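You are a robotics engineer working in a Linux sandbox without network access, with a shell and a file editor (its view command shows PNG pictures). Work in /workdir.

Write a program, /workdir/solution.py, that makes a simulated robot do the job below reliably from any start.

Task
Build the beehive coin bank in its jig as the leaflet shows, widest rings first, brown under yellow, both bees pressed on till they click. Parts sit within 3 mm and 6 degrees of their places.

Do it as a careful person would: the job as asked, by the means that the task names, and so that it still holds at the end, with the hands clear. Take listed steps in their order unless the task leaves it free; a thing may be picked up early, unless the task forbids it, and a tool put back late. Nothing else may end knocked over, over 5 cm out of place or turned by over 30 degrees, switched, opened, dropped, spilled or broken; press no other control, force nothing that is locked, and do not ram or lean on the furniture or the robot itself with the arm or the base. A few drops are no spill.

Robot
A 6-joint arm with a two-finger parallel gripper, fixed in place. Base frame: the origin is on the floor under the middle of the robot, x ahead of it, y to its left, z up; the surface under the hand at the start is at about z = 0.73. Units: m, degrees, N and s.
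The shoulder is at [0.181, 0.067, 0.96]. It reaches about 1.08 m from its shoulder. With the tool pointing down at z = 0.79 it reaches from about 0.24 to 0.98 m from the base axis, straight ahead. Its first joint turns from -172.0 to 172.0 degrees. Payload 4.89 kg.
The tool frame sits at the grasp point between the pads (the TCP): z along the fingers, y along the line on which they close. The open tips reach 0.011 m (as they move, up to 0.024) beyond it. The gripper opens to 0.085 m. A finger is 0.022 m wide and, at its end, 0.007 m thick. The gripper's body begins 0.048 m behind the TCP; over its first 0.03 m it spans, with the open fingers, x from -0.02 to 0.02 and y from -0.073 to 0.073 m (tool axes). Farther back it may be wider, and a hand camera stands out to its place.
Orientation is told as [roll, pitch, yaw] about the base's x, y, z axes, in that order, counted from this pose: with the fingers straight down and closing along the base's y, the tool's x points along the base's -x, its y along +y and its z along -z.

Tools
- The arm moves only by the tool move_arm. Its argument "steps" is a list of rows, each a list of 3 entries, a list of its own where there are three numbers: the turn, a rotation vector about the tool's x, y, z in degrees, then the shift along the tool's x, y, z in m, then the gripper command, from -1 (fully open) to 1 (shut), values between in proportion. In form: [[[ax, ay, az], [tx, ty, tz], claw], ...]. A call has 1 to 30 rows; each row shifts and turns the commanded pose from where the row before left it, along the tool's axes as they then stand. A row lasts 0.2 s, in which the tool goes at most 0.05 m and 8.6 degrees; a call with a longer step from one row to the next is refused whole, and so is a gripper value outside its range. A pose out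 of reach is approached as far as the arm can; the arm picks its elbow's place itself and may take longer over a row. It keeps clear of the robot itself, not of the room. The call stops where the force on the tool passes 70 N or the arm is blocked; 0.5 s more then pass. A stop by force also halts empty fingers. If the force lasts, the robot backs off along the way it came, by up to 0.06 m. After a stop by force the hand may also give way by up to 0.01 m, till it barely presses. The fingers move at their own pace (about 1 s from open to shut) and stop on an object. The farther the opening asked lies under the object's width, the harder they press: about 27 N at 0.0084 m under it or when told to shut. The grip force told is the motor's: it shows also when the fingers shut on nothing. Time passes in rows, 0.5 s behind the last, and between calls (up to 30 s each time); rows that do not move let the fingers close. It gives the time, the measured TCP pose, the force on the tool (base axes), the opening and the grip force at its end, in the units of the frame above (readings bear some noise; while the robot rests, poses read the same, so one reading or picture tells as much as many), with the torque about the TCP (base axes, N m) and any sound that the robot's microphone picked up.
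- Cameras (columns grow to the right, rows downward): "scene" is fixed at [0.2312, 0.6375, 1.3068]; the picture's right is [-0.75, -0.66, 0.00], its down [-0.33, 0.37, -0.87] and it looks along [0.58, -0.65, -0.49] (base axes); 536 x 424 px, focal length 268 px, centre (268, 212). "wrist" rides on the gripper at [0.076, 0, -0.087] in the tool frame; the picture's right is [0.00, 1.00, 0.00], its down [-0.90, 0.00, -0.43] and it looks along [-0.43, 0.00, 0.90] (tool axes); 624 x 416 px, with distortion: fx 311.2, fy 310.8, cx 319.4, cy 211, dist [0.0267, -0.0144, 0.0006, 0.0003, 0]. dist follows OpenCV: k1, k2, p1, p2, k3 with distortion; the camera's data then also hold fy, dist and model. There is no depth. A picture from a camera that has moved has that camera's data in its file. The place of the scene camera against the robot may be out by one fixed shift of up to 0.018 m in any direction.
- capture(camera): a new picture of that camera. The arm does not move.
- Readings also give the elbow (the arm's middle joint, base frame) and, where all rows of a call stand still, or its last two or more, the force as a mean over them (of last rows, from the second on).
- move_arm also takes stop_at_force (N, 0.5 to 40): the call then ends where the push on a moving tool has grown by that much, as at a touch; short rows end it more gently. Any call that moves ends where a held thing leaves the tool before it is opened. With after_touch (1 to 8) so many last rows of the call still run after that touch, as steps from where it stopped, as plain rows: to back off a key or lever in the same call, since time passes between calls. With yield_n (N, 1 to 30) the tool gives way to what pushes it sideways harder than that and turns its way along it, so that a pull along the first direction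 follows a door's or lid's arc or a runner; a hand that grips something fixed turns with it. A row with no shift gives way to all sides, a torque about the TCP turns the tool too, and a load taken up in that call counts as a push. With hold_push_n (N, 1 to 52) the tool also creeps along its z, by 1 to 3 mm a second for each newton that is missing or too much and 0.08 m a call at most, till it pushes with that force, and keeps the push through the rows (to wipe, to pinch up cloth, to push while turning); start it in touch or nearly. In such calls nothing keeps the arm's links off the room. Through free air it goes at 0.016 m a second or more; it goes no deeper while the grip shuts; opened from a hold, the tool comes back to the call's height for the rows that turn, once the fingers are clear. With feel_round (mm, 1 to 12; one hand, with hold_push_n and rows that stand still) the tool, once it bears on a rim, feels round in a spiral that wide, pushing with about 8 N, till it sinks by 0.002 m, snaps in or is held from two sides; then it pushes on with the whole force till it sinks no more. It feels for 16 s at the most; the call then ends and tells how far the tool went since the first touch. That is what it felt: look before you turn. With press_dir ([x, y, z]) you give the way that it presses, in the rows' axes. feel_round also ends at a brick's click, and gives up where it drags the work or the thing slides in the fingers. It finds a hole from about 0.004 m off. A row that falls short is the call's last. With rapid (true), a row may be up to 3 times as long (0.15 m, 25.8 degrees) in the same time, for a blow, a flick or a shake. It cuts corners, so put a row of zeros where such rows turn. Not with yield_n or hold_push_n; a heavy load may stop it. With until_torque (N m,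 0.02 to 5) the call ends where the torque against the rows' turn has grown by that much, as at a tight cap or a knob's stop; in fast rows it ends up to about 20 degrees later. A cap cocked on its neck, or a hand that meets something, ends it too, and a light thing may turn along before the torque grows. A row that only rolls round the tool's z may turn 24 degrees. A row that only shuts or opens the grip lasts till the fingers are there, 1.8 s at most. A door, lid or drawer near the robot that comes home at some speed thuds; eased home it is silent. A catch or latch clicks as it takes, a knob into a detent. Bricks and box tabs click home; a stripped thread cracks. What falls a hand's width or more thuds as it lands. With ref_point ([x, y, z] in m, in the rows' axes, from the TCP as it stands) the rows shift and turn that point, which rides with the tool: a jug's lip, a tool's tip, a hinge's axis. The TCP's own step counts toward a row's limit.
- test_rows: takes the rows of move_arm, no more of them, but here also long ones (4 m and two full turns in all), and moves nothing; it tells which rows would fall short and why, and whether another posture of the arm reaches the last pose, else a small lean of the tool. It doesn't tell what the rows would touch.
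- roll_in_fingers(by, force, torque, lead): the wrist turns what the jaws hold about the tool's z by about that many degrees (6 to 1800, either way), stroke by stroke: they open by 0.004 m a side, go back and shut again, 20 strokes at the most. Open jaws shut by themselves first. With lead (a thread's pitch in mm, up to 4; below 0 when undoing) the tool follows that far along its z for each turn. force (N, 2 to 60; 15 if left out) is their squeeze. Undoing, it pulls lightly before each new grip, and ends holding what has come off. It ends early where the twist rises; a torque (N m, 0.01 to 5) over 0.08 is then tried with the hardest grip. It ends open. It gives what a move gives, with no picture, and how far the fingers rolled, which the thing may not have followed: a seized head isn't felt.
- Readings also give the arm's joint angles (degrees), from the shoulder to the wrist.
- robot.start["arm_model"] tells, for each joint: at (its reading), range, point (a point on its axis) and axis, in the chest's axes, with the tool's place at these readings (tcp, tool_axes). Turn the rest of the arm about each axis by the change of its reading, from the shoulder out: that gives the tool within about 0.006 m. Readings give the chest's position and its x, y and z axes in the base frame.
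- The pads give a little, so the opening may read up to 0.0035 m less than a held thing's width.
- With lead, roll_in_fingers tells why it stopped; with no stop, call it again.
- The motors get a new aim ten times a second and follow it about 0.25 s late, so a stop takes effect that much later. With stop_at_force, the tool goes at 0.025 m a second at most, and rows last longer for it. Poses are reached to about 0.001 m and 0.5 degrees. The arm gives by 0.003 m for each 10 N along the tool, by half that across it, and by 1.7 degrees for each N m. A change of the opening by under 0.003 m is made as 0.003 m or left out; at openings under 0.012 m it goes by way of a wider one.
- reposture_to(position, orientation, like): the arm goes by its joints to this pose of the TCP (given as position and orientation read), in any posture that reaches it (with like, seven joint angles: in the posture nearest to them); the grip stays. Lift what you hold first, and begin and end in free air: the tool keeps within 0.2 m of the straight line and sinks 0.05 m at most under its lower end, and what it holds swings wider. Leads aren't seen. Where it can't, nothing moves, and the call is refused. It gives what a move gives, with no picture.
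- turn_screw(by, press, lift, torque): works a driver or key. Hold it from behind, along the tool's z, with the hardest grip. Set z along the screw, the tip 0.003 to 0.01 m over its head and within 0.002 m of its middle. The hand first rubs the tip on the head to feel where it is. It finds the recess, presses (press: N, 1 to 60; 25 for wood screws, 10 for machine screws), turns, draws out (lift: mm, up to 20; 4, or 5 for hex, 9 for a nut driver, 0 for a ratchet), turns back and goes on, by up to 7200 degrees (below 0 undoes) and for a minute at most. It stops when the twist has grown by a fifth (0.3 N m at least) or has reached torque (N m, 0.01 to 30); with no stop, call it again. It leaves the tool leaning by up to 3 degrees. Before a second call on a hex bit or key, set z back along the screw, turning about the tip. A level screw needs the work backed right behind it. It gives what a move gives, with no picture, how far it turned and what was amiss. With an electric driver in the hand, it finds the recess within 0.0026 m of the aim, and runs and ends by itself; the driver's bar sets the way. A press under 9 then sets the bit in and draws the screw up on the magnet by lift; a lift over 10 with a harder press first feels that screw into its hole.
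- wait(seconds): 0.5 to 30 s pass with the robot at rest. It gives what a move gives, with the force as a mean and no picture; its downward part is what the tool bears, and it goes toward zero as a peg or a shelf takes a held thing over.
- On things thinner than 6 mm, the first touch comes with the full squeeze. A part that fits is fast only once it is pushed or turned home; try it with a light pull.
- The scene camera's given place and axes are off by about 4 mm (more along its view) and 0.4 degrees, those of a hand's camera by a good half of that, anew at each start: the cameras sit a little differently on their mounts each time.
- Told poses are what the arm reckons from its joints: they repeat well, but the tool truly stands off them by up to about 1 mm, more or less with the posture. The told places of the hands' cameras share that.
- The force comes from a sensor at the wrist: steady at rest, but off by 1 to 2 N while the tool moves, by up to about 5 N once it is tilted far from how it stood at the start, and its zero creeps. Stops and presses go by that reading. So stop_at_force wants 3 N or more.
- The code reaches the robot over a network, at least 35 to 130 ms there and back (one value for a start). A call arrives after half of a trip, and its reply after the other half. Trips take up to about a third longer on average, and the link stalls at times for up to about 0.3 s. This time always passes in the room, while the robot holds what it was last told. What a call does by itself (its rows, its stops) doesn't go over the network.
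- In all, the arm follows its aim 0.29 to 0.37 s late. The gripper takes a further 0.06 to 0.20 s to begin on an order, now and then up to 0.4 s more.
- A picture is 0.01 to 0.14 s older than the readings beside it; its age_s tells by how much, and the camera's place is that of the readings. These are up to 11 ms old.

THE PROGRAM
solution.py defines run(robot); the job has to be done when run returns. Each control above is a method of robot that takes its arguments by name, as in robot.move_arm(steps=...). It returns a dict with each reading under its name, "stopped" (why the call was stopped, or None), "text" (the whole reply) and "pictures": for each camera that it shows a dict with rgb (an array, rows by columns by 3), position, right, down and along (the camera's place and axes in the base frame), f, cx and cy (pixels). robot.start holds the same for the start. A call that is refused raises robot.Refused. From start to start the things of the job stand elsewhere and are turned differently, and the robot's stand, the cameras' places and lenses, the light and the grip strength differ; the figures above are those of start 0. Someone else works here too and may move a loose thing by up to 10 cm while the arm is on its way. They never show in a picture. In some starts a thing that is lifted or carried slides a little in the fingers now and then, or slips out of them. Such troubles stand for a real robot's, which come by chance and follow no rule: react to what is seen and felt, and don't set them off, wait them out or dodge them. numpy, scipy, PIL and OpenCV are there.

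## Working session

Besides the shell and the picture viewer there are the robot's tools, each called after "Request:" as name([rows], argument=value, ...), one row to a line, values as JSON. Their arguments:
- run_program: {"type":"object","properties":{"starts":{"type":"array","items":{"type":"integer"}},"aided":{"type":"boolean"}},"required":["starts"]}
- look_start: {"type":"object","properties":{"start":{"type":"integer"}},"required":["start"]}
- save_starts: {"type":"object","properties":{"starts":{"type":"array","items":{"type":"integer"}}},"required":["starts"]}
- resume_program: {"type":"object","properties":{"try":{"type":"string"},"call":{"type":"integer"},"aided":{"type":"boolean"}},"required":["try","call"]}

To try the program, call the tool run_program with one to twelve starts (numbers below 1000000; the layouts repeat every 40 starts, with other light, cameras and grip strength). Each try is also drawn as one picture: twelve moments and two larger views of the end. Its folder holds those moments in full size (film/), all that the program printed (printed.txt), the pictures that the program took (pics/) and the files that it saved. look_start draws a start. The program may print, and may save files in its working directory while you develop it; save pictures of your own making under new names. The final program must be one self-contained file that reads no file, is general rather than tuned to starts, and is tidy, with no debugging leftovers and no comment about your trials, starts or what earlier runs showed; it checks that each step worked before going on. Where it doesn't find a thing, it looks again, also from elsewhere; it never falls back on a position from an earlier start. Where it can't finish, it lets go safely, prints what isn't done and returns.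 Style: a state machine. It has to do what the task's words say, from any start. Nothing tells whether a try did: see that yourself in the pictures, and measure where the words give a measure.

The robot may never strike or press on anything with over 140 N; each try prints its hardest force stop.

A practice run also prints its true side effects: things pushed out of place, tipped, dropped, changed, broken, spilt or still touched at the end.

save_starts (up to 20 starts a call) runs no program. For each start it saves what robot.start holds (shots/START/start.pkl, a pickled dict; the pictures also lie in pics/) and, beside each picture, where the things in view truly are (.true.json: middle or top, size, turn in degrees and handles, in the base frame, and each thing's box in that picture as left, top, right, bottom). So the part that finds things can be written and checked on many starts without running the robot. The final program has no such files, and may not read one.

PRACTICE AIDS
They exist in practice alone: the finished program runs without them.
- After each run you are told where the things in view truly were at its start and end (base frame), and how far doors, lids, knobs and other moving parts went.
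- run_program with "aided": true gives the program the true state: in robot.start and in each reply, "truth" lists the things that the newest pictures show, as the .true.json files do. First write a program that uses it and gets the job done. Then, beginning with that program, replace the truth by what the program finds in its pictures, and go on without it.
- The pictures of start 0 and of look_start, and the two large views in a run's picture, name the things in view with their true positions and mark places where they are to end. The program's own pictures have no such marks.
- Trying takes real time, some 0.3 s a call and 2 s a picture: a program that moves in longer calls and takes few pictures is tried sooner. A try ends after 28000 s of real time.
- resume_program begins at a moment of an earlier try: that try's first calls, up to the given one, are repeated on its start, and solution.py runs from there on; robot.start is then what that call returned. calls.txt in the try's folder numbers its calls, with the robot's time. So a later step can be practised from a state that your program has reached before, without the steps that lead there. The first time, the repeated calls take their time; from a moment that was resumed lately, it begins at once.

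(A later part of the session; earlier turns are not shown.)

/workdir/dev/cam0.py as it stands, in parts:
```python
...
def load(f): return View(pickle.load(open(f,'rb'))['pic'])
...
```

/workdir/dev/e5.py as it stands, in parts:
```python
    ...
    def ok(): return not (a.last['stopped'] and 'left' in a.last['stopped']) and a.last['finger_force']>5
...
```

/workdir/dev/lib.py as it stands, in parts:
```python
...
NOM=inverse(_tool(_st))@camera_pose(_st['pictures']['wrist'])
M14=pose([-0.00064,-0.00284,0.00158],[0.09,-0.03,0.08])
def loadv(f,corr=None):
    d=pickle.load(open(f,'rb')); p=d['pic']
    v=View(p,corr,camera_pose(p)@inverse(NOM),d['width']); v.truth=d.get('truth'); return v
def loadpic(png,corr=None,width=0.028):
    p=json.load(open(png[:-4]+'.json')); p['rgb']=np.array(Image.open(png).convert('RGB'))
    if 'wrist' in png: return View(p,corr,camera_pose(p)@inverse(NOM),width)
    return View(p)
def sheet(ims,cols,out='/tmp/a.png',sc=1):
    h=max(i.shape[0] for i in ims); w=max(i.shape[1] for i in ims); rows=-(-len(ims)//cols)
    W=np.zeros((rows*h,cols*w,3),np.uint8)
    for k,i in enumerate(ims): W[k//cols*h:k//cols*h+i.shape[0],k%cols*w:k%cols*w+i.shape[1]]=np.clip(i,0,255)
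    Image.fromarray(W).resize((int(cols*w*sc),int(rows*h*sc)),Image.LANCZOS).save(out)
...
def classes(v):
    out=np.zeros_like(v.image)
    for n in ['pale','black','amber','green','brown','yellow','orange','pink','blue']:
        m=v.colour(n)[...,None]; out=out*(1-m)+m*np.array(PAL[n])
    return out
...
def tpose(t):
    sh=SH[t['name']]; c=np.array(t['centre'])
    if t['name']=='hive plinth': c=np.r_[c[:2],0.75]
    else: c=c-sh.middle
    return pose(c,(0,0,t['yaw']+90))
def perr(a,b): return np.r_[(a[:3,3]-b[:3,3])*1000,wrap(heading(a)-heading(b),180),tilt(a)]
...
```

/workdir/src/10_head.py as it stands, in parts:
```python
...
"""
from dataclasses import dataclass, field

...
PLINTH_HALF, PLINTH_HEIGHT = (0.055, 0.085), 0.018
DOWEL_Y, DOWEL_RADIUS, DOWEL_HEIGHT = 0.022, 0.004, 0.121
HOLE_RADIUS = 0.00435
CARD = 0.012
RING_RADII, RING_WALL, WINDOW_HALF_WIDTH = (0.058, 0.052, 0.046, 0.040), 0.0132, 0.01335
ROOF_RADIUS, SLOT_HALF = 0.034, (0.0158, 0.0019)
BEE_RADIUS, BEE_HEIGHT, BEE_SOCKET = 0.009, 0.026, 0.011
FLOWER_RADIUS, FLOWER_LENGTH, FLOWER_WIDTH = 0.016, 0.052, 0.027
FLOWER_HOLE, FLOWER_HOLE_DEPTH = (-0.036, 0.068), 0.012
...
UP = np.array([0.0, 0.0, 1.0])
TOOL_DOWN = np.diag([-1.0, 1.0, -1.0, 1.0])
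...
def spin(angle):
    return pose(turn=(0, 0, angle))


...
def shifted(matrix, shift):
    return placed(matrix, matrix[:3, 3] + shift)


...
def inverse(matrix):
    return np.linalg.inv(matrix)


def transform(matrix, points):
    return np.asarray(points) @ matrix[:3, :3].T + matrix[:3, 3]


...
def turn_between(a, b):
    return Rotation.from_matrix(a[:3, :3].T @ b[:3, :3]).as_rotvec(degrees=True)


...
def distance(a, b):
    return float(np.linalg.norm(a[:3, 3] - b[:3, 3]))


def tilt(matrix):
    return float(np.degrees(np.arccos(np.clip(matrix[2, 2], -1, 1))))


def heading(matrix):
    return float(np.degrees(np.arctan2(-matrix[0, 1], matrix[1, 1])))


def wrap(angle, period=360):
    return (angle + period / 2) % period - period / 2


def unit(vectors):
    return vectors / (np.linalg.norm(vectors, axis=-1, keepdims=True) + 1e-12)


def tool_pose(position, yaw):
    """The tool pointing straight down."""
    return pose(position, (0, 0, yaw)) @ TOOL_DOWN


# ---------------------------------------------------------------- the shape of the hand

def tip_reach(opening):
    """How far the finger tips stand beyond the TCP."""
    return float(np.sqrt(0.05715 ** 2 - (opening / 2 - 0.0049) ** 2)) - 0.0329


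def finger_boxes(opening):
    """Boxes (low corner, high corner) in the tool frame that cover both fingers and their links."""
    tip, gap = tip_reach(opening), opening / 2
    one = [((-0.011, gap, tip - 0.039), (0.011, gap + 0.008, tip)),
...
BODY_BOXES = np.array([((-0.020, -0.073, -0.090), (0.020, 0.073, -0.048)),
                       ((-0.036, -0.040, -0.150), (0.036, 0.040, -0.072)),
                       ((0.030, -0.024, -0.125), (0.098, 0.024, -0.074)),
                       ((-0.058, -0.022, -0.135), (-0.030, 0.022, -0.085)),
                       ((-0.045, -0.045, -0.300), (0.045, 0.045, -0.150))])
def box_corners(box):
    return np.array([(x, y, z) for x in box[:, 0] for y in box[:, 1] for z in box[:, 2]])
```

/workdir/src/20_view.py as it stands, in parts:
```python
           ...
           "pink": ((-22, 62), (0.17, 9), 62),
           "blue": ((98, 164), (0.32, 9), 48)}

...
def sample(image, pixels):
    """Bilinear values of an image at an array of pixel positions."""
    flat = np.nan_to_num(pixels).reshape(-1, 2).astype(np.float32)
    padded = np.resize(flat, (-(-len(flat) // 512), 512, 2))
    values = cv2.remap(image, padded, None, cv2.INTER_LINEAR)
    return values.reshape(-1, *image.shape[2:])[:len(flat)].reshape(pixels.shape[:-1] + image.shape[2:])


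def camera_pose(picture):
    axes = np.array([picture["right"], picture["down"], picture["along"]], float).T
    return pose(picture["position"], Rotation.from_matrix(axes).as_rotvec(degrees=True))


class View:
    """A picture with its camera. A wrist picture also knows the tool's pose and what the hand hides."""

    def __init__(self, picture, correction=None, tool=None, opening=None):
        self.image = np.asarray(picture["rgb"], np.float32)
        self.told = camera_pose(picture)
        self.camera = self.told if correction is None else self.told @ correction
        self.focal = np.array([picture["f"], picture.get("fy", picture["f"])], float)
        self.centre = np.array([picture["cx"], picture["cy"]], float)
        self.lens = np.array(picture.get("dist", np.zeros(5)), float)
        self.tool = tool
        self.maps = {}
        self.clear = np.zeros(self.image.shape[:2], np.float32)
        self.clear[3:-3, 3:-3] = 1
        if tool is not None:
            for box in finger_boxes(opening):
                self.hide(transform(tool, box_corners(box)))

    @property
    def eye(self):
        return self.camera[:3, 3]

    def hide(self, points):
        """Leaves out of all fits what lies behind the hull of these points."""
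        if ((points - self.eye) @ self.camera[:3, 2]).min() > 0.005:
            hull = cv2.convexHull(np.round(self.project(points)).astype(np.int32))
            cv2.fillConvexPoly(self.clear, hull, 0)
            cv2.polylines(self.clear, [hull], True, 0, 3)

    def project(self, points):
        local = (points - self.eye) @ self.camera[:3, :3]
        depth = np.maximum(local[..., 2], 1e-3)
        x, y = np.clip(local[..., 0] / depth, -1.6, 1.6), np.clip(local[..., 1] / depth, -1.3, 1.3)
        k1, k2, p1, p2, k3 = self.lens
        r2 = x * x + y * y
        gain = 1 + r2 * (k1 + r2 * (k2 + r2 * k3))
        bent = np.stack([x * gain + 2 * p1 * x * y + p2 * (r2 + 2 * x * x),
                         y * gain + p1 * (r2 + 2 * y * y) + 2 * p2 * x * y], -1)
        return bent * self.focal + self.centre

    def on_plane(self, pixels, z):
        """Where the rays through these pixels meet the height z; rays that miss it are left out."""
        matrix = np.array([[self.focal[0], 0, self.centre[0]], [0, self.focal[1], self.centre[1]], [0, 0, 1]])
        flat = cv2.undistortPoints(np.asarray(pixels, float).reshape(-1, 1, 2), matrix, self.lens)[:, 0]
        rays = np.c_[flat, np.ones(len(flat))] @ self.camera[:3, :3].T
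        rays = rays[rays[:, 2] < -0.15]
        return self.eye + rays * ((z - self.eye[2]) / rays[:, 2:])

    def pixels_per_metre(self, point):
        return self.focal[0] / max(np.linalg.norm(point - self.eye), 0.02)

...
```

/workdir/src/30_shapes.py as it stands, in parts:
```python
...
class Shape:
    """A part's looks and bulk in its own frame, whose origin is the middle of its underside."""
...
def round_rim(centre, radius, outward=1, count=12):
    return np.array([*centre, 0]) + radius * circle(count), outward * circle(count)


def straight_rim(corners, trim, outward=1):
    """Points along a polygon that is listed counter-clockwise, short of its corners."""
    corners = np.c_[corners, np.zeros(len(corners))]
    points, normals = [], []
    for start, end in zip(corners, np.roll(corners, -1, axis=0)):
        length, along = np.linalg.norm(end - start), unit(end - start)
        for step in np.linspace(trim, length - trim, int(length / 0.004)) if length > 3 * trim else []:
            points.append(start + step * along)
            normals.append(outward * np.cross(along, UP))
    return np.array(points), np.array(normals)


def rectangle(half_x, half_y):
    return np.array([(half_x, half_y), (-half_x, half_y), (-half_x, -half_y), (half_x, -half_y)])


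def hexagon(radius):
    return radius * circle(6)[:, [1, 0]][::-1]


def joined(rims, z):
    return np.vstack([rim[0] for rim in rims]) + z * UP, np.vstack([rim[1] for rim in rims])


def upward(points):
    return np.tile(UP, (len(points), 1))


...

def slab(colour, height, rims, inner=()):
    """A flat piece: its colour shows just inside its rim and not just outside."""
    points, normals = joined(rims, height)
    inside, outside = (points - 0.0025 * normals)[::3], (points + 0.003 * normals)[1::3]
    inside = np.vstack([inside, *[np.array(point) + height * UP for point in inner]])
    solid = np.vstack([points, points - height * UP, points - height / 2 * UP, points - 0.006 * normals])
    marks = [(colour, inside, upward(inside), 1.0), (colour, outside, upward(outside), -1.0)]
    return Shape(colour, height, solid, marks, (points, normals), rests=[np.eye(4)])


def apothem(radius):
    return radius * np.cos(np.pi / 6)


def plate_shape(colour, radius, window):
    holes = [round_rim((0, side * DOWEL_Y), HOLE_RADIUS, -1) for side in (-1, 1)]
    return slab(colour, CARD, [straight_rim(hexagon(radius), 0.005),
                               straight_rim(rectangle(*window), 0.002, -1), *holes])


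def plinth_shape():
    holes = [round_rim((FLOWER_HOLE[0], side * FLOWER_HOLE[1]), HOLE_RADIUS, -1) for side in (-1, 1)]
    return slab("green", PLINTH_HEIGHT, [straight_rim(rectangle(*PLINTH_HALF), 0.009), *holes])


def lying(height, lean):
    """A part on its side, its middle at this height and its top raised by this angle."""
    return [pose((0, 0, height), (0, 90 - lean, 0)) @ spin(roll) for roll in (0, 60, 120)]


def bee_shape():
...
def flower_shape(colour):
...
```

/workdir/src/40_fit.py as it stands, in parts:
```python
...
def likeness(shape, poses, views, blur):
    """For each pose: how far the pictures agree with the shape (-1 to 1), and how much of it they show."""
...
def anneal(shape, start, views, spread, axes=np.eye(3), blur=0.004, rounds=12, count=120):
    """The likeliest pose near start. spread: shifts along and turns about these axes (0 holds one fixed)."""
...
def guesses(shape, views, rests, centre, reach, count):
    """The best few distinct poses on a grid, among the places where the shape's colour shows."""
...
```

```bash
cd /workdir && python3 - <<'E'
p='/workdir/src/20_view.py'; s=open(p).read()
old=s[s.index('class View:'):s.index('    def project(self')]
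new='''class View:
    """A picture with its camera. A wrist picture also knows what the fingers hide."""

    def __init__(self, picture, correction=np.eye(4), fingers=()):
        self.picture, self.fingers = picture, fingers
        self.image = np.asarray(picture["rgb"], np.float32)
        self.told = camera_pose(picture)
        self.camera = self.told @ correction
        self.focal = np.array([picture["f"], picture.get("fy", picture["f"])], float)
        self.centre = np.array([picture["cx"], picture["cy"]], float)
        self.lens = np.array(picture.get("dist", np.zeros(5)), float)
        self.maps = {}
        self.clear = np.zeros(self.image.shape[:2], np.float32)
        self.clear[3:-3, 3:-3] = 1
        self.clear = self.without(fingers).clear

    @property
    def eye(self):
        return self.camera[:3, 3]

    def without(self, bodies):
        """The same view, in which no fit looks at the hulls of these sets of points."""
        view = copy(self)
        view.clear = self.clear.copy()
        for points in bodies:
            if ((points - self.eye) @ self.camera[:3, 2]).min() > 0.005:
                hull = cv2.convexHull(np.round(self.project(points)).astype(np.int32))
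                cv2.fillConvexPoly(view.clear, hull, 0)
                cv2.polylines(view.clear, [hull], True, 0, 3)
        return view

'''
s=s.replace(old,new)
old=s[s.index('    def on_plane('):s.index('    def pixels_per_metre')]
s=s.replace(old,'')
s=s.replace('"blue": ((98, 164), (0.32, 9), 48)','"blue": ((98, 164), (0.32, 9), 42)')
open(p,'w').write(s)
p='/workdir/src/10_head.py'; s=open(p).read()
s=s.replace("from dataclasses import","from copy import copy\nfrom dataclasses import")
s=s.replace('''def tool_pose(position, yaw):
    """The tool pointing straight down."""
    return pose(position, (0, 0, yaw)) @ TOOL_DOWN
''','''def tool_pose(position, yaw):
    """The tool pointing straight down."""
    return pose(position, (0, 0, yaw)) @ TOOL_DOWN


def yaw_and_lean(tool):
    """The tool's yaw about the vertical, and the rotation vector by which it leans from straight down."""
    x, y, z, w = Rotation.from_matrix((tool @ TOOL_DOWN)[:3, :3]).as_quat()
    yaw = wrap(2 * np.degrees(np.arctan2(z, w)))
    return yaw, turn_between(spin(yaw), tool @ TOOL_DOWN)


def levelled(matrix):
    return pose(matrix[:3, 3], (0, 0, heading(matrix)))
''')
open(p,'w').write(s)
p='/workdir/src/30_shapes.py'; s=open(p).read()
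s=s.replace('''def slab(colour, height, rims, inner=()):
    """A flat piece: its colour shows just inside its rim and not just outside."""
    points, normals = joined(rims, height)
    inside, outside = (points - 0.0025 * normals)[::3], (points + 0.003 * normals)[1::3]
    inside = np.vstack([inside, *[np.array(point) + height * UP for point in inner]])
    solid = np.vstack([points, points - height * UP, points - height / 2 * UP, points - 0.006 * normals])
    marks''','''def prism(corners, height):
    outline = straight_rim(corners, 0)[0]
    return np.vstack([outline + z * UP for z in (0, height / 2, height)]
                     + [outline[::2] * scale + height * UP for scale in np.arange(0.1, 1, 0.15)])


def slab(colour, corners, height, trim, openings):
    """A flat piece: its colour shows just inside its rim and not just outside."""
    points, normals = joined([straight_rim(corners, trim), *openings], height)
    inside, outside = (points - 0.0025 * normals)[::3], (points + 0.003 * normals)[1::3]
    marks''')
s=s.replace("return Shape(colour, height, solid, marks, (points, normals), rests=[np.eye(4)])","return Shape(colour, height, prism(corners, height), marks, (points, normals), rests=[np.eye(4)])")
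s=s.replace('''    return slab(colour, CARD, [straight_rim(hexagon(radius), 0.005),
                               straight_rim(rectangle(*window), 0.002, -1), *holes])''','''    return slab(colour, hexagon(radius), CARD, 0.005, [straight_rim(rectangle(*window), 0.002, -1), *holes])''')
s=s.replace('''slab("green", PLINTH_HEIGHT, [straight_rim(rectangle(*PLINTH_HALF), 0.009), *holes])''','''slab("green", rectangle(*PLINTH_HALF), PLINTH_HEIGHT, 0.009, holes)''')
s=s.replace("if length > 3 * trim else []","if length > 3 * trim + 0.004 else []")
open(p,'w').write(s)
p='/workdir/dev/lib.py'; s=open(p).read()
s=s.replace("def loadv(f,corr=None)","def fing(p,w): return [transform(camera_pose(p)@inverse(NOM),box_corners(b)) for b in finger_boxes(w)]\ndef loadv(f,corr=np.eye(4))")
s=s.replace("v=View(p,corr,camera_pose(p)@inverse(NOM),d['width'])","v=View(p,corr,fing(p,d['width']))").replace("def loadpic(png,corr=None","def loadpic(png,corr=np.eye(4)").replace("View(p,corr,camera_pose(p)@inverse(NOM),width)","View(p,corr,fing(p,width))")
open(p,'w').write(s)
E
cat > src/50_arm.py <<'E'


# ---------------------------------------------------------------- the arm

class Arm:
    """Moves the tool to poses, and keeps the last readings and the pose that is commanded."""

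    def __init__(self, robot):
        self.robot, self.reply = robot, robot.start
        self.aim = self.pose
        self.claw = -1.0
        self.correction = np.eye(4)

    @property
    def pose(self):
        turn = Rotation.from_euler("xyz", self.reply["orientation"], degrees=True).as_rotvec(degrees=True)
        return pose(self.reply["position"], turn) @ TOOL_DOWN

    @property
    def width(self):
        return self.reply["gripper_width"]

    @property
    def lost_hold(self):
        return "left the tool" in (self.reply.get("stopped") or "")

    @property
    def clicked(self):
        return any(sound in str(self.reply.get("heard")) for sound in ("snap", "click"))

    def still(self, count):
        return [[[0, 0, 0], [0, 0, 0], self.claw]] * count

    def path(self, start, goal, step):
        """Poses along a straight line. The yaw never passes 180 degrees, where the wrist ends."""
        (yaw0, lean0), (yaw1, lean1) = yaw_and_lean(start), yaw_and_lean(goal)
        count = max(distance(start, goal) / step, (abs(yaw1 - yaw0) + np.linalg.norm(lean1 - lean0)) / 8, 1)
        return [pose(start[:3, 3] + t * (goal[:3, 3] - start[:3, 3]), (0, 0, yaw0 + t * (yaw1 - yaw0)))
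                @ pose(turn=lean0 + t * (lean1 - lean0)) @ TOOL_DOWN
                for t in np.linspace(0, 1, int(np.ceil(count)) + 1)[1:]]

    def move(self, *goals, step=0.045, **options):
        """Goes through the goals and comes to rest. Returns whether it got there without a stop."""
        poses = [self.aim]
        for goal in goals:
            poses += self.path(poses[-1], goal, step)
            poses += [] if options else [goal]
        for first in range(0, len(poses) - 1, 30):
            leg = poses[first:first + 31]
            rows = [[turn_between(a, b).tolist(), (inverse(a) @ b)[:3, 3].tolist(), self.claw]
                    for a, b in zip(leg, leg[1:])]
            self.reply = self.robot.move_arm(steps=rows, **options)
            if self.reply["stopped"]:
                self.aim = self.pose
                if "row's line" in self.reply["stopped"] and len(goals) == 1:
                    way = unit(goals[0][:3, 3] - poses[0][:3, 3])
                    self.aim = shifted(poses[0], way * ((self.aim - poses[0])[:3, 3] @ way))
                return False
        miss = inverse(poses[-1]) @ self.pose
        self.aim = poses[-1] @ pose(0.4 * miss[:3, 3], 0.4 * turn_between(np.eye(4), miss))
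        return distance(poses[-1], self.pose) < 0.01

    def touch(self, goal, force):
        """Goes straight and slowly to the goal. Returns whether it met something on the way."""
        return not self.move(goal, step=0.005, stop_at_force=force)

    def feel_for_hole(self, force):
        """Feels round for a hole under what the hand holds, and pushes it in."""
        self.reply = self.robot.move_arm(steps=self.still(3), hold_push_n=force, feel_round=5,
                                         press_dir=(self.aim[:3, :3].T @ -UP).tolist())
        self.aim = self.pose

    def grip(self, opening):
        self.claw = float(np.clip(1 - opening / 0.0425, -1, 1))
        self.reply = self.robot.move_arm(steps=self.still(1))
        if self.reply["stopped"]:
            self.aim = self.pose
            self.reply = self.robot.move_arm(steps=self.still(1))

    def look(self):
        picture = self.robot.capture(camera="wrist")["pictures"]["wrist"]
        fingers = [transform(self.pose, box_corners(box)) for box in finger_boxes(self.width)]
        return View(picture, self.correction, fingers)

    def look_from_the_side(self):
        return View(self.robot.capture(camera="scene")["pictures"]["scene"])
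E
cat > src/60_parts.py <<'E'


# ---------------------------------------------------------------- the parts and their order

@dataclass(eq=False)
class Part:
    name: str
    kind: str
    shape: Shape
    seat: np.ndarray            # where it is to end, in the plinth's frame
    symmetry: float             # the least turn about its z that leaves it the same
    grasps: list                # poses of the tool in its frame
    width: float                # between the pads when held
    opening: float              # of the fingers on the way to it
    squeeze: float              # the opening that is asked to hold it
    pose: np.ndarray = None     # where it was last seen
    fitted: bool = False
    tries: int = 0

    @property
    def solid(self):
        return transform(self.pose, self.shape.solid)


def grasps_from_above(offsets, tips, width, yaws=(90, -90)):
    """Grasps along the part's z, with the finger tips this high over its underside."""
    return [tool_pose((offset, 0, tips + tip_reach(width)), yaw) for offset in offsets for yaw in yaws]


def parts_in_order():
    parts = []
    for size, radius in zip(("widest", "wide", "narrow", "narrowest"), RING_RADII):
        wall = apothem(radius) - RING_WALL / 2
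        for colour in ("brown", "yellow"):
            shape = plate_shape(colour, radius, (apothem(radius) - RING_WALL, WINDOW_HALF_WIDTH))
            parts.append(Part(f"{size} {colour} ring", "plate", shape, pose((PLINTH_HEIGHT + len(parts) * CARD) * UP),
                              180, grasps_from_above((-wall, wall), 0.0015, RING_WALL), RING_WALL, 0.028, 0.0105))
    across = 2 * apothem(ROOF_RADIUS)
    parts.append(Part("roof", "plate", plate_shape("orange", ROOF_RADIUS, SLOT_HALF),
                      pose((PLINTH_HEIGHT + len(parts) * CARD) * UP), 180,
                      grasps_from_above((0,), 0.0015, across), across, 0.075, 0.056))
    for side, name in ((-1, "right bee"), (1, "left bee")):
        parts.append(Part(name, "bee", bee_shape(), pose((0, side * DOWEL_Y, DOWEL_TOP - BEE_SOCKET)), 180,
                          grasps_from_above((0,), 0.003, 2 * BEE_RADIUS), 2 * BEE_RADIUS, 0.036, 0.0))
    for side, colour in ((1, "pink"), (-1, "blue")):
        seat = pose((FLOWER_HOLE[0], side * FLOWER_HOLE[1], PLINTH_HEIGHT - FLOWER_HOLE_DEPTH))
        grasps = grasps_from_above((0,), FLOWER_LENGTH - CARD - 0.004, FLOWER_WIDTH, range(-150, 180, 60))
        parts.append(Part(f"{colour} flower", "flower", flower_shape(colour), seat, 60, grasps,
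                          FLOWER_WIDTH, 0.044, 0.0242))
    return parts


def offset_from(part, where, target):
    """How far a pose of the part is from a target: sideways, upward, in tilt and in heading."""
    local = inverse(target) @ where
    return (float(np.linalg.norm(local[:2, 3])), float(local[2, 3]), tilt(local),
            abs(wrap(heading(local), part.symmetry)))


def clearance(tool, opening, obstacles):
    """The least gap between the hand at this pose and the obstacle points; below zero they collide."""
    local = transform(inverse(tool), obstacles)
    local = local[np.linalg.norm(local - [0, 0, -0.1], axis=1) < 0.22]
    boxes = np.vstack([finger_boxes(opening), BODY_BOXES])
    gaps = np.maximum(boxes[:, :1] - local, local - boxes[:, 1:]).max(axis=2)
    return float(gaps.min(initial=0.05))


def hand_points(tool, opening):
    return transform(tool, np.vstack([box_corners(box) for box in (*finger_boxes(opening), *BODY_BOXES)]))
E
python3 - <<'E'
p='/workdir/src/10_head.py'; s=open(p).read()
s=s.replace("DOWEL_Y, DOWEL_RADIUS, DOWEL_HEIGHT = 0.022, 0.004, 0.121","DOWEL_Y, DOWEL_RADIUS, DOWEL_TOP = 0.022, 0.004, 0.139")
open(p,'w').write(s)
E
cat > /tmp/t.py <<'E'
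import sys; sys.path.insert(0,'/workdir/dev')
from lib import *
sh=plinth_shape()
for s in range(40):
    st=pickle.load(open(f'shots/{s}/start.pkl','rb')); v=View(st['pictures']['scene'])
    T={t['name']:t for t in json.load(open(f'shots/{s}/pics/000_scene.true.json'))} if isinstance(json.load(open(f'shots/{s}/pics/000_scene.true.json')),list) else None
    if T is None: j=json.load(open(f'shots/{s}/pics/000_scene.true.json')); print(j.keys()); break
    t0=time.time()
    g=guesses(sh,[v],[pose((0,0,0.75))],(0.7,0),(0.4,0.6),2)
    res=[anneal(sh,x,[v],(0.006,0.006,0,0,0,6),blur=0.006) for x in g]
    Q,sc=max(res,key=lambda r:r[1])
    print(s,[round(r[1],2) for r in res],perr(Q,tpose(T['hive plinth'])) if 'hive plinth' in T else Q[:3,3],round(time.time()-t0,2))
E
python3 /tmp/t.py
```

```text
dict_keys(['time_s', 'things'])
```

```bash
cd /workdir && python3 - <<'E'
s=open('/tmp/t.py').read().split('\n')
s=[l for l in s if 'if T is None' not in l]
s=[("    T={t['name']:t for t in json.load(open(f'shots/{s}/pics/000_scene.true.json'))['things']}" if l.startswith('    T=') else l) for l in s]
open('/tmp/t.py','w').write('\n'.join(s))
E
python3 /tmp/t.py
```

```text
Traceback (most recent call last):
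  File "/tmp/t.py", line 10, in <module>
    Q,sc=max(res,key=lambda r:r[1])
         ~~~^^^^^^^^^^^^^^^^^^^^^^^
ValueError: max() iterable argument is empty
```

```bash
cd /workdir && cat > /tmp/u.py <<'E'
import sys; sys.path.insert(0,'/workdir/dev')
from lib import *
ims=[]
for s in range(40):
    st=pickle.load(open(f'shots/{s}/start.pkl','rb')); v=View(st['pictures']['scene'])
    T={t['name']:t for t in json.load(open(f'shots/{s}/pics/000_scene.true.json'))['things']}
    c=np.array(T['widest brown ring']['centre'])-[0.045,-0.283,0.006] if 'widest brown ring' in T else np.array(T['hive plinth']['centre'])
    P=pose([c[0],c[1],0.75]); px=v.project(transform(P,[[0.03,0.05,.018],[-.03,-.04,.018],[.03,-.05,.018],[-.03,.04,.018]])); rgb=np.median(sample(v.image,px),0); l=np.log(rgb+3); a,b=l[0]-l[1],l[2]-l[1]
    px2=v.project(transform(P,[[0.03,0.12,0],[-.03,-.11,0],[.03,-.11,0],[-.11,.17,0]])); m=np.median(sample(v.image,px2),0); l=np.log(m+3); a2,b2=l[0]-l[1],l[2]-l[1]
    print(s,rgb,round(np.degrees(np.arctan2(b,a))),round(np.hypot(a,b),2),'mat',round(np.degrees(np.arctan2(b2,a2))),round(np.hypot(a2,b2),2),likeness(plinth_shape(),P[None],[v],0.003))
    x,y=px.mean(0).astype(int); ims+=[v.image[y-50:y+50,x-60:x+60],classes(v)[y-50:y+50,x-60:x+60]]
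sheet(ims,10,sc=1.3)
E
python3 /tmp/u.py | head -40
```

```text
0 [101.13 155.29  75.03] -121 0.82 mat -124 0.59 (array([-0.01]), array([1.]))
1 [ 97.76 171.45  82.05] -127 0.9 mat -143 0.62 (array([0.08]), array([1.]))
2 [120.25 192.92  93.64] -123 0.85 mat -150 0.32 (array([0.1]), array([1.]))
3 [ 89.66 137.28  79.58] -128 0.67 mat -134 0.36 (array([0.02]), array([1.]))
4 [122.65 194.31  94.  ] -122 0.84 mat -149 0.35 (array([0.07]), array([1.]))
5 [ 98.53 155.63  76.32] -123 0.82 mat -140 0.25 (array([0.01]), array([1.]))
6 [ 79.82 139.44  62.96] -125 0.94 mat -149 0.42 (array([0.16]), array([1.]))
7 [137.29 217.61 100.43] -121 0.88 mat -143 0.33 (array([0.1]), array([1.]))
8 [ 84.97 141.23  64.26] -123 0.91 mat -145 0.32 (array([0.05]), array([1.]))
9 [101.32 164.21  73.6 ] -121 0.91 mat -135 0.44 (array([0.19]), array([1.]))
10 [ 76.33 122.12  58.3 ] -123 0.85 mat -127 0.34 (array([0.02]), array([1.]))
11 [ 79.76 136.41  60.41] -123 0.94 mat -136 0.39 (array([0.1]), array([1.]))
12 [102.35 168.32  82.83] -125 0.84 mat -132 0.48 (array([0.1]), array([1.]))
13 [ 99.79 168.95  76.93] -124 0.92 mat -148 0.45 (array([0.17]), array([1.]))
14 [ 97.08 163.74  79.17] -126 0.87 mat -156 0.38 (array([0.12]), array([1.]))
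15 [106.88 172.4   74.79] -120 0.94 mat -141 0.34 (array([0.12]), array([1.]))
16 [104.88 176.66  83.33] -125 0.89 mat -146 0.38 (array([0.1]), array([1.]))
17 [ 78.   132.51  61.51] -125 0.9 mat -123 0.2 (array([0.14]), array([1.]))
18 [118.25 196.    91.83] -124 0.89 mat -148 0.34 (array([0.18]), array([1.]))
19 [ 74.88 131.9   63.21] -128 0.9 mat -158 0.39 (array([0.05]), array([1.]))
20 [ 94.22 162.43  73.57] -125 0.94 mat -131 0.55 (array([0.11]), array([1.]))
21 [106.56 173.97  75.05] -120 0.95 mat -129 0.4 (array([0.01]), array([1.]))
22 [ 97.93 170.4   80.7 ] -127 0.91 mat -148 0.43 (array([0.1]), array([1.]))
23 [101.19 165.2   82.46] -125 0.83 mat -146 0.37 (array([0.01]), array([1.]))
24 [ 94.48 159.04  72.72] -124 0.91 mat -150 0.33 (array([0.07]), array([1.]))
25 [ 93.44 144.91  69.91] -121 0.83 mat -142 0.29 (array([0.01]), array([1.]))
26 [103.14 145.86  78.36] -119 0.69 mat -144 0.42 (array([0.01]), array([1.]))
27 [ 90.47 154.49  69.53] -124 0.93 mat -138 0.58 (array([0.12]), array([1.]))
28 [103.09 160.88  74.25] -120 0.87 mat -145 0.35 (array([0.2]), array([1.]))
29 [ 95.98 163.48  73.39] -124 0.94 mat -132 0.53 (array([0.12]), array([1.]))
30 [ 87.37 142.73  74.36] -127 0.79 mat -152 0.33 (array([0.05]), array([1.]))
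31 [ 87.09 149.83  69.22] -125 0.92 mat -150 0.41 (array([0.2]), array([1.]))
32 [ 98.04 163.13  76.38] -124 0.89 mat -145 0.42 (array([0.17]), array([1.]))
33 [ 90.19 154.2   70.63] -125 0.92 mat -151 0.35 (array([0.14]), array([1.]))
34 [111.28 190.24  91.57] -126 0.89 mat -137 0.55 (array([0.2]), array([1.]))
35 [ 88.08 141.8   62.98] -121 0.91 mat -139 0.37 (array([0.04]), array([1.]))
36 [ 97.71 159.02  73.41] -122 0.89 mat -117 0.27 (array([0.07]), array([1.]))
37 [104.28 181.    86.38] -127 0.9 mat -149 0.41 (array([0.16]), array([1.]))
38 [ 87.16 144.78  69.54] -125 0.87 mat -144 0.32 (array([0.01]), array([1.]))
39 [133.8  195.94  92.65] -117 0.82 mat -130 0.37 (array([0.11]), array([1.]))
```

View /tmp/a.png

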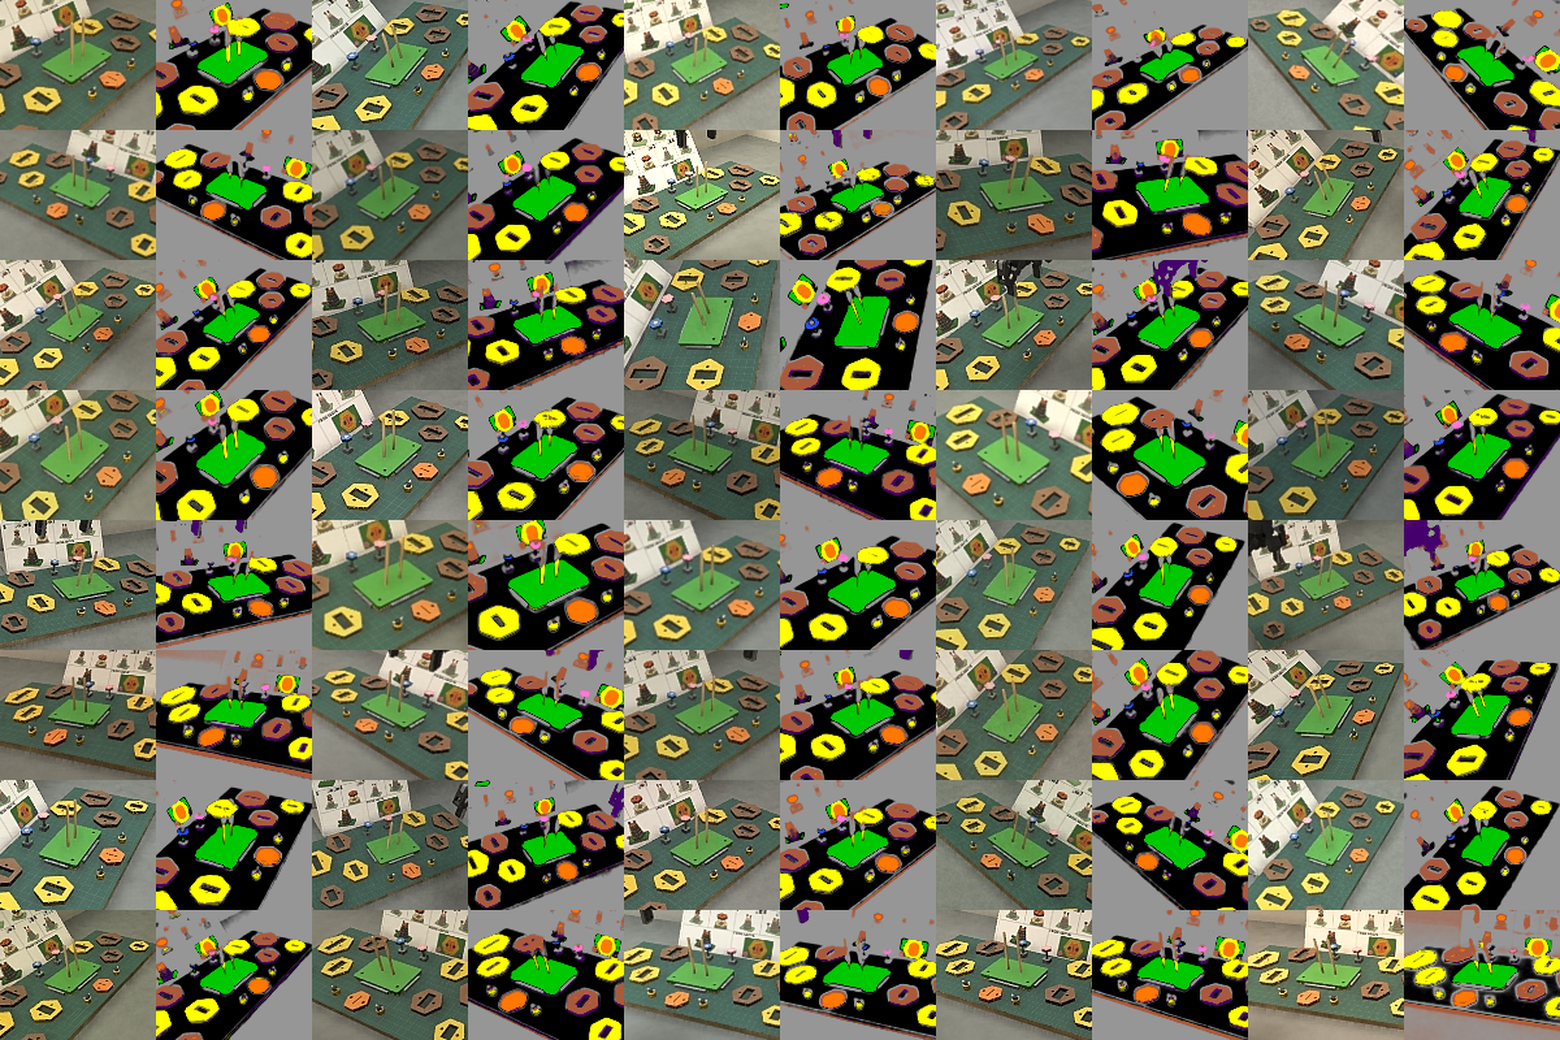

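```bash
cd /workdir && python3 - <<'E'
p='/workdir/src/30_shapes.py'; s=open(p).read()
old=s[s.index('def slab('):s.index('def lying(')]
new='''def slab(colour, corners, height, rim, inside, outside):
    """A flat piece, whose colour shows inside its rim and not outside."""
    marks = [(colour, inside, upward(inside), 1.0), (colour, outside, upward(outside), -1.0)]
    return Shape(colour, height, prism(corners, height), marks, rim, rests=[np.eye(4)])


def apothem(radius):
    return radius * np.cos(np.pi / 6)


def plate_shape(colour, radius, window):
    holes = [round_rim((0, side * DOWEL_Y), HOLE_RADIUS, -1) for side in (-1, 1)]
    rim = points, normals = joined([straight_rim(hexagon(radius), 0.005),
                                    straight_rim(rectangle(*window), 0.002, -1), *holes], CARD)
    return slab(colour, hexagon(radius), CARD, rim, (points - 0.0025 * normals)[::3], (points + 0.003 * normals)[1::3])


def plinth_shape():
    corners = rectangle(*PLINTH_HALF)
    holes = [round_rim((FLOWER_HOLE[0], side * FLOWER_HOLE[1]), HOLE_RADIUS, -1) for side in (-1, 1)]
    points, normals = joined([straight_rim(corners, 0.009)], PLINTH_HEIGHT)
    margins = np.resize([0.004, 0.016, 0.010], len(points))[:, None] * normals
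    return slab("green", corners, PLINTH_HEIGHT, joined([straight_rim(corners, 0.009), *holes], PLINTH_HEIGHT),
                (points - margins)[::2], (points + margins)[1::2])


'''
s=s.replace(old,new); open(p,'w').write(s)
E
python3 /tmp/t.py | awk '{printf "%s   ", $0; if (NR%2==0) print ""}'; cat > /tmp/u.py <<'E'
import sys; sys.path.insert(0,'/workdir/dev')
from lib import *
def ab(v,P):
    px=v.project(np.array(P)); ok=sample(v.clear,px)>0.99
    if ok.sum()<2: return None
    rgb=np.median(sample(cv2.GaussianBlur(v.image,(0,0),1),px[ok]),0); l=np.log(rgb+3); return np.array([l[0]-l[1],l[2]-l[1],rgb.max()])
out={}
for s in range(40):
    v=loadpic(f'shots/{s}/pics/000_wrist.png',width=0.085)
    T={t['name']:t for t in json.load(open(f'shots/{s}/pics/000_scene.true.json'))['things']}
    c=np.array(T['widest brown ring']['centre'])-[0.045,-0.283,0.006]
    g=ab(v,c+np.array([[0.03,0.05,.018],[-.03,-.04,.018],[.03,-.05,.018],[-.03,.04,.018],[-.04,0,.018]]))
    b=ab(v,[np.array(t['centre'])+[dx,dy,0.006] for n,t in T.items() if 'brown' in n for dx in (-.013,.013) for dy in (-.022,.022)])
    y=ab(v,[np.array(t['centre'])+[dx,dy,0.006] for n,t in T.items() if 'yellow' in n for dx in (-.013,.013) for dy in (-.022,.022)])
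    m=ab(v,c+np.array([[0.03,0.12,0],[-.03,-.11,0],[.03,-.11,0],[-.11,.17,0],[-.11,-.17,0],[-.14,.22,0],[-.14,-.22,0]]))
    if g is not None: print(s,g,b,y,m); out[s]=g
print(np.mean(list(out.values()),0),np.std(list(out.values()),0))
E
python3 /tmp/u.py
```

```text
0 [0.6, 0.33] [0.76 0.03 0.75] 1.02   1 [0.72, 0.36] [ 0.83 -0.02  0.75] 1.07   
2 [0.73, 0.34] [ 0.81 -0.05  0.75] 0.68   3 [0.66, 0.33] [ 0.82 -0.01  0.75] 0.87   
4 [0.7, 0.37] [0.85 0.06 0.75] 0.85   5 [0.63, 0.33] [0.82 0.07 0.75] 0.99   
6 [0.67, 0.36] [0.84 0.05 0.75] 0.89   7 [0.61, 0.33] [13.47 -6.9  -0.   -4.1   0.  ] 0.98   
8 [0.67, 0.34] [ 14.8  -12.8   -0.     0.37   0.  ] 0.91   9 [0.69, 0.35] [-8.27 -7.37 -0.   -3.31  0.  ] 0.87   
10 [0.66, 0.33] [ 26.82 -11.99  -0.    -0.42   0.  ] 0.92   11 [0.58, 0.36] [ 0.75 -0.01  0.75] 1.11   
12 [0.76, 0.36] [0.73 0.03 0.75] 1.09   13 [0.71, 0.36] [ 9.56 -4.12 -0.   -3.55  0.  ] 0.96   
14 [0.68, 0.28] [11.37  6.79 -0.    4.07  0.  ] 1.06   15 [0.71, 0.38] [0.7  0.05 0.75] 1.12   
16 [0.7, 0.36] [10.4  -6.46 -0.    0.64  0.  ] 0.96   17 [0.61, 0.35] [0.74 0.06 0.75] 1.03   
18 [0.69, 0.34] [-5.55 -0.46 -0.   -1.23  0.  ] 0.91   19 [0.72, 0.38] [ 0.81 -0.01  0.75] 0.82   
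20 [0.65, 0.33] [ 0.74 -0.07  0.75] 0.99   21 [0.69, 0.37] [ 11.31 -16.47  -0.    -0.35   0.  ] 1.11   
22 [0.74, 0.36] [0.73 0.05 0.75] 0.95   23 [0.71, 0.36] [ 0.81 -0.01  0.75] 0.87   
24 [0.69, 0.33] [19.63  2.65 -0.   -0.97  0.  ] 0.73   25 [0.58, 0.33] [20.15 15.44 -0.    6.    0.  ] 0.89   
26 [0.61, 0.34] [32.64 24.29 -0.    1.87  0.  ] 0.87   27 [0.65, 0.36] [0.79 0.03 0.75] 0.86   
28 [0.73, 0.37] [ 2.63 -0.19 -0.   -2.75  0.  ] 0.83   29 [0.62, 0.38] [0.85 0.04 0.75] 0.95   
30 [0.65, 0.4] [ 0.77 -0.05  0.75] 0.96   31 [0.69, 0.33] [-4.58 -1.89 -0.   -2.47  0.  ] 0.87   
32 [0.67, 0.35] [0.79 0.05 0.75] 0.91   33 [0.63, 0.33] [0.8  0.05 0.75] 0.95   
34 [0.76, 0.39] [0.84 0.04 0.75] 0.78   35 [0.53, 0.36] [0.81 0.04 0.75] 0.99   
36 [0.66, 0.38] [ 6.89 20.4  -0.    2.37  0.  ] 0.77   37 [0.67, 0.34] [ 0.22  9.74 -0.   -0.61  0.  ] 0.83   
38 [0.6, 0.32] [21.74 17.69 -0.    0.1   0.  ] 0.85   39 [0.61, 0.32] [13.26  5.3  -0.    5.96  0.  ] 0.81   
1 [ -0.55  -0.7  195.49] [  0.25  -0.23 161.44] [  0.1   -0.91 253.46] [ -0.34  -0.1  116.88]
6 [ -0.54  -0.74 147.22] [  0.27  -0.29 125.08] [  0.15  -1.   207.93] [-0.32 -0.13 89.88]
7 [ -0.51  -0.73 185.51] [  0.26  -0.3  154.37] [  0.1   -0.85 249.24] [ -0.32  -0.15 110.57]
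8 [ -0.52  -0.71 173.04] [  0.27  -0.27 146.9 ] [  0.15  -0.96 239.26] [ -0.31  -0.13 102.96]
9 [ -0.5   -0.74 159.57] [  0.29  -0.32 137.5 ] [  0.14  -0.99 225.63] [-0.31 -0.16 96.59]
10 [ -0.48  -0.69 170.21] [  0.29  -0.3  152.71] [  0.14  -0.93 253.96] [ -0.29  -0.14 107.55]
11 [ -0.48  -0.73 176.48] [  0.3   -0.31 153.25] [  0.18  -1.   254.01] [ -0.27  -0.14 104.98]
12 [ -0.51  -0.68 165.99] [  0.28  -0.27 138.59] [  0.17  -0.93 236.74] [ -0.31  -0.11 101.14]
13 [ -0.55  -0.68 176.6 ] [  0.24  -0.27 146.15] [  0.11  -0.95 243.12] [ -0.34  -0.11 104.11]
14 [ -0.5   -0.64 198.  ] [  0.24  -0.25 176.02] [  0.02  -0.77 254.15] [ -0.32  -0.1  125.29]
16 [ -0.53  -0.69 186.92] [  0.23  -0.27 154.43] [  0.11  -0.88 248.05] [ -0.34  -0.11 109.42]
18 [ -0.48  -0.74 149.22] [  0.29  -0.33 128.92] [  0.14  -0.87 207.35] [-0.3  -0.17 90.88]
20 [ -0.45  -0.74 158.64] [  0.33  -0.3  146.65] [  0.19  -0.93 244.47] [-0.25 -0.14 98.14]
21 [ -0.52  -0.72 175.8 ] [  0.24  -0.3  147.52] [  0.08  -0.8  230.47] [ -0.32  -0.15 103.94]
24 [ -0.5   -0.76 150.53] [  0.31  -0.32 122.8 ] [  0.14  -0.95 214.47] [-0.29 -0.15 85.38]
25 [ -0.57  -0.7  164.8 ] [  0.25  -0.26 135.13] [  0.13  -0.95 229.48] [-0.31 -0.1  98.67]
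26 [ -0.52  -0.7  166.66] [  0.27  -0.29 133.11] [  0.14  -0.97 224.15] [-0.32 -0.12 97.25]
27 [ -0.48  -0.75 174.87] [  0.3   -0.31 153.9 ] [  0.15  -0.96 253.81] [ -0.27  -0.17 108.97]
28 [ -0.5   -0.74 207.95] [  0.28  -0.29 177.79] [  0.01  -0.83 253.91] [ -0.29  -0.14 126.73]
30 [ -0.56  -0.67 195.59] [  0.23  -0.24 158.95] [  0.06  -0.89 254.59] [ -0.35  -0.08 120.42]
31 [ -0.48  -0.74 151.18] [  0.31  -0.32 129.5 ] [  0.2   -1.06 224.46] [-0.28 -0.17 87.02]
32 [ -0.52  -0.75 156.95] [  0.29  -0.29 136.99] [  0.17  -0.99 228.76] [-0.27 -0.13 93.52]
34 [ -0.55  -0.73 186.78] [  0.24  -0.28 157.12] None [ -0.33  -0.13 116.46]
36 [ -0.44  -0.8  167.98] [  0.34  -0.36 152.49] [  0.2   -0.95 252.79] [ -0.23  -0.2  101.68]
37 [ -0.5   -0.69 187.56] [  0.27  -0.28 159.69] [  0.12  -0.93 254.26] [ -0.31  -0.13 115.28]
38 [ -0.53  -0.71 172.36] [  0.27  -0.26 147.33] [  0.15  -0.94 247.52] [ -0.31  -0.1  106.62]
39 [ -0.45  -0.77 206.33] [  0.3   -0.35 187.91] [  0.04  -0.72 254.73] [ -0.25  -0.18 130.94]
[ -0.51  -0.72 174.38] [ 0.03  0.03 16.95]
```

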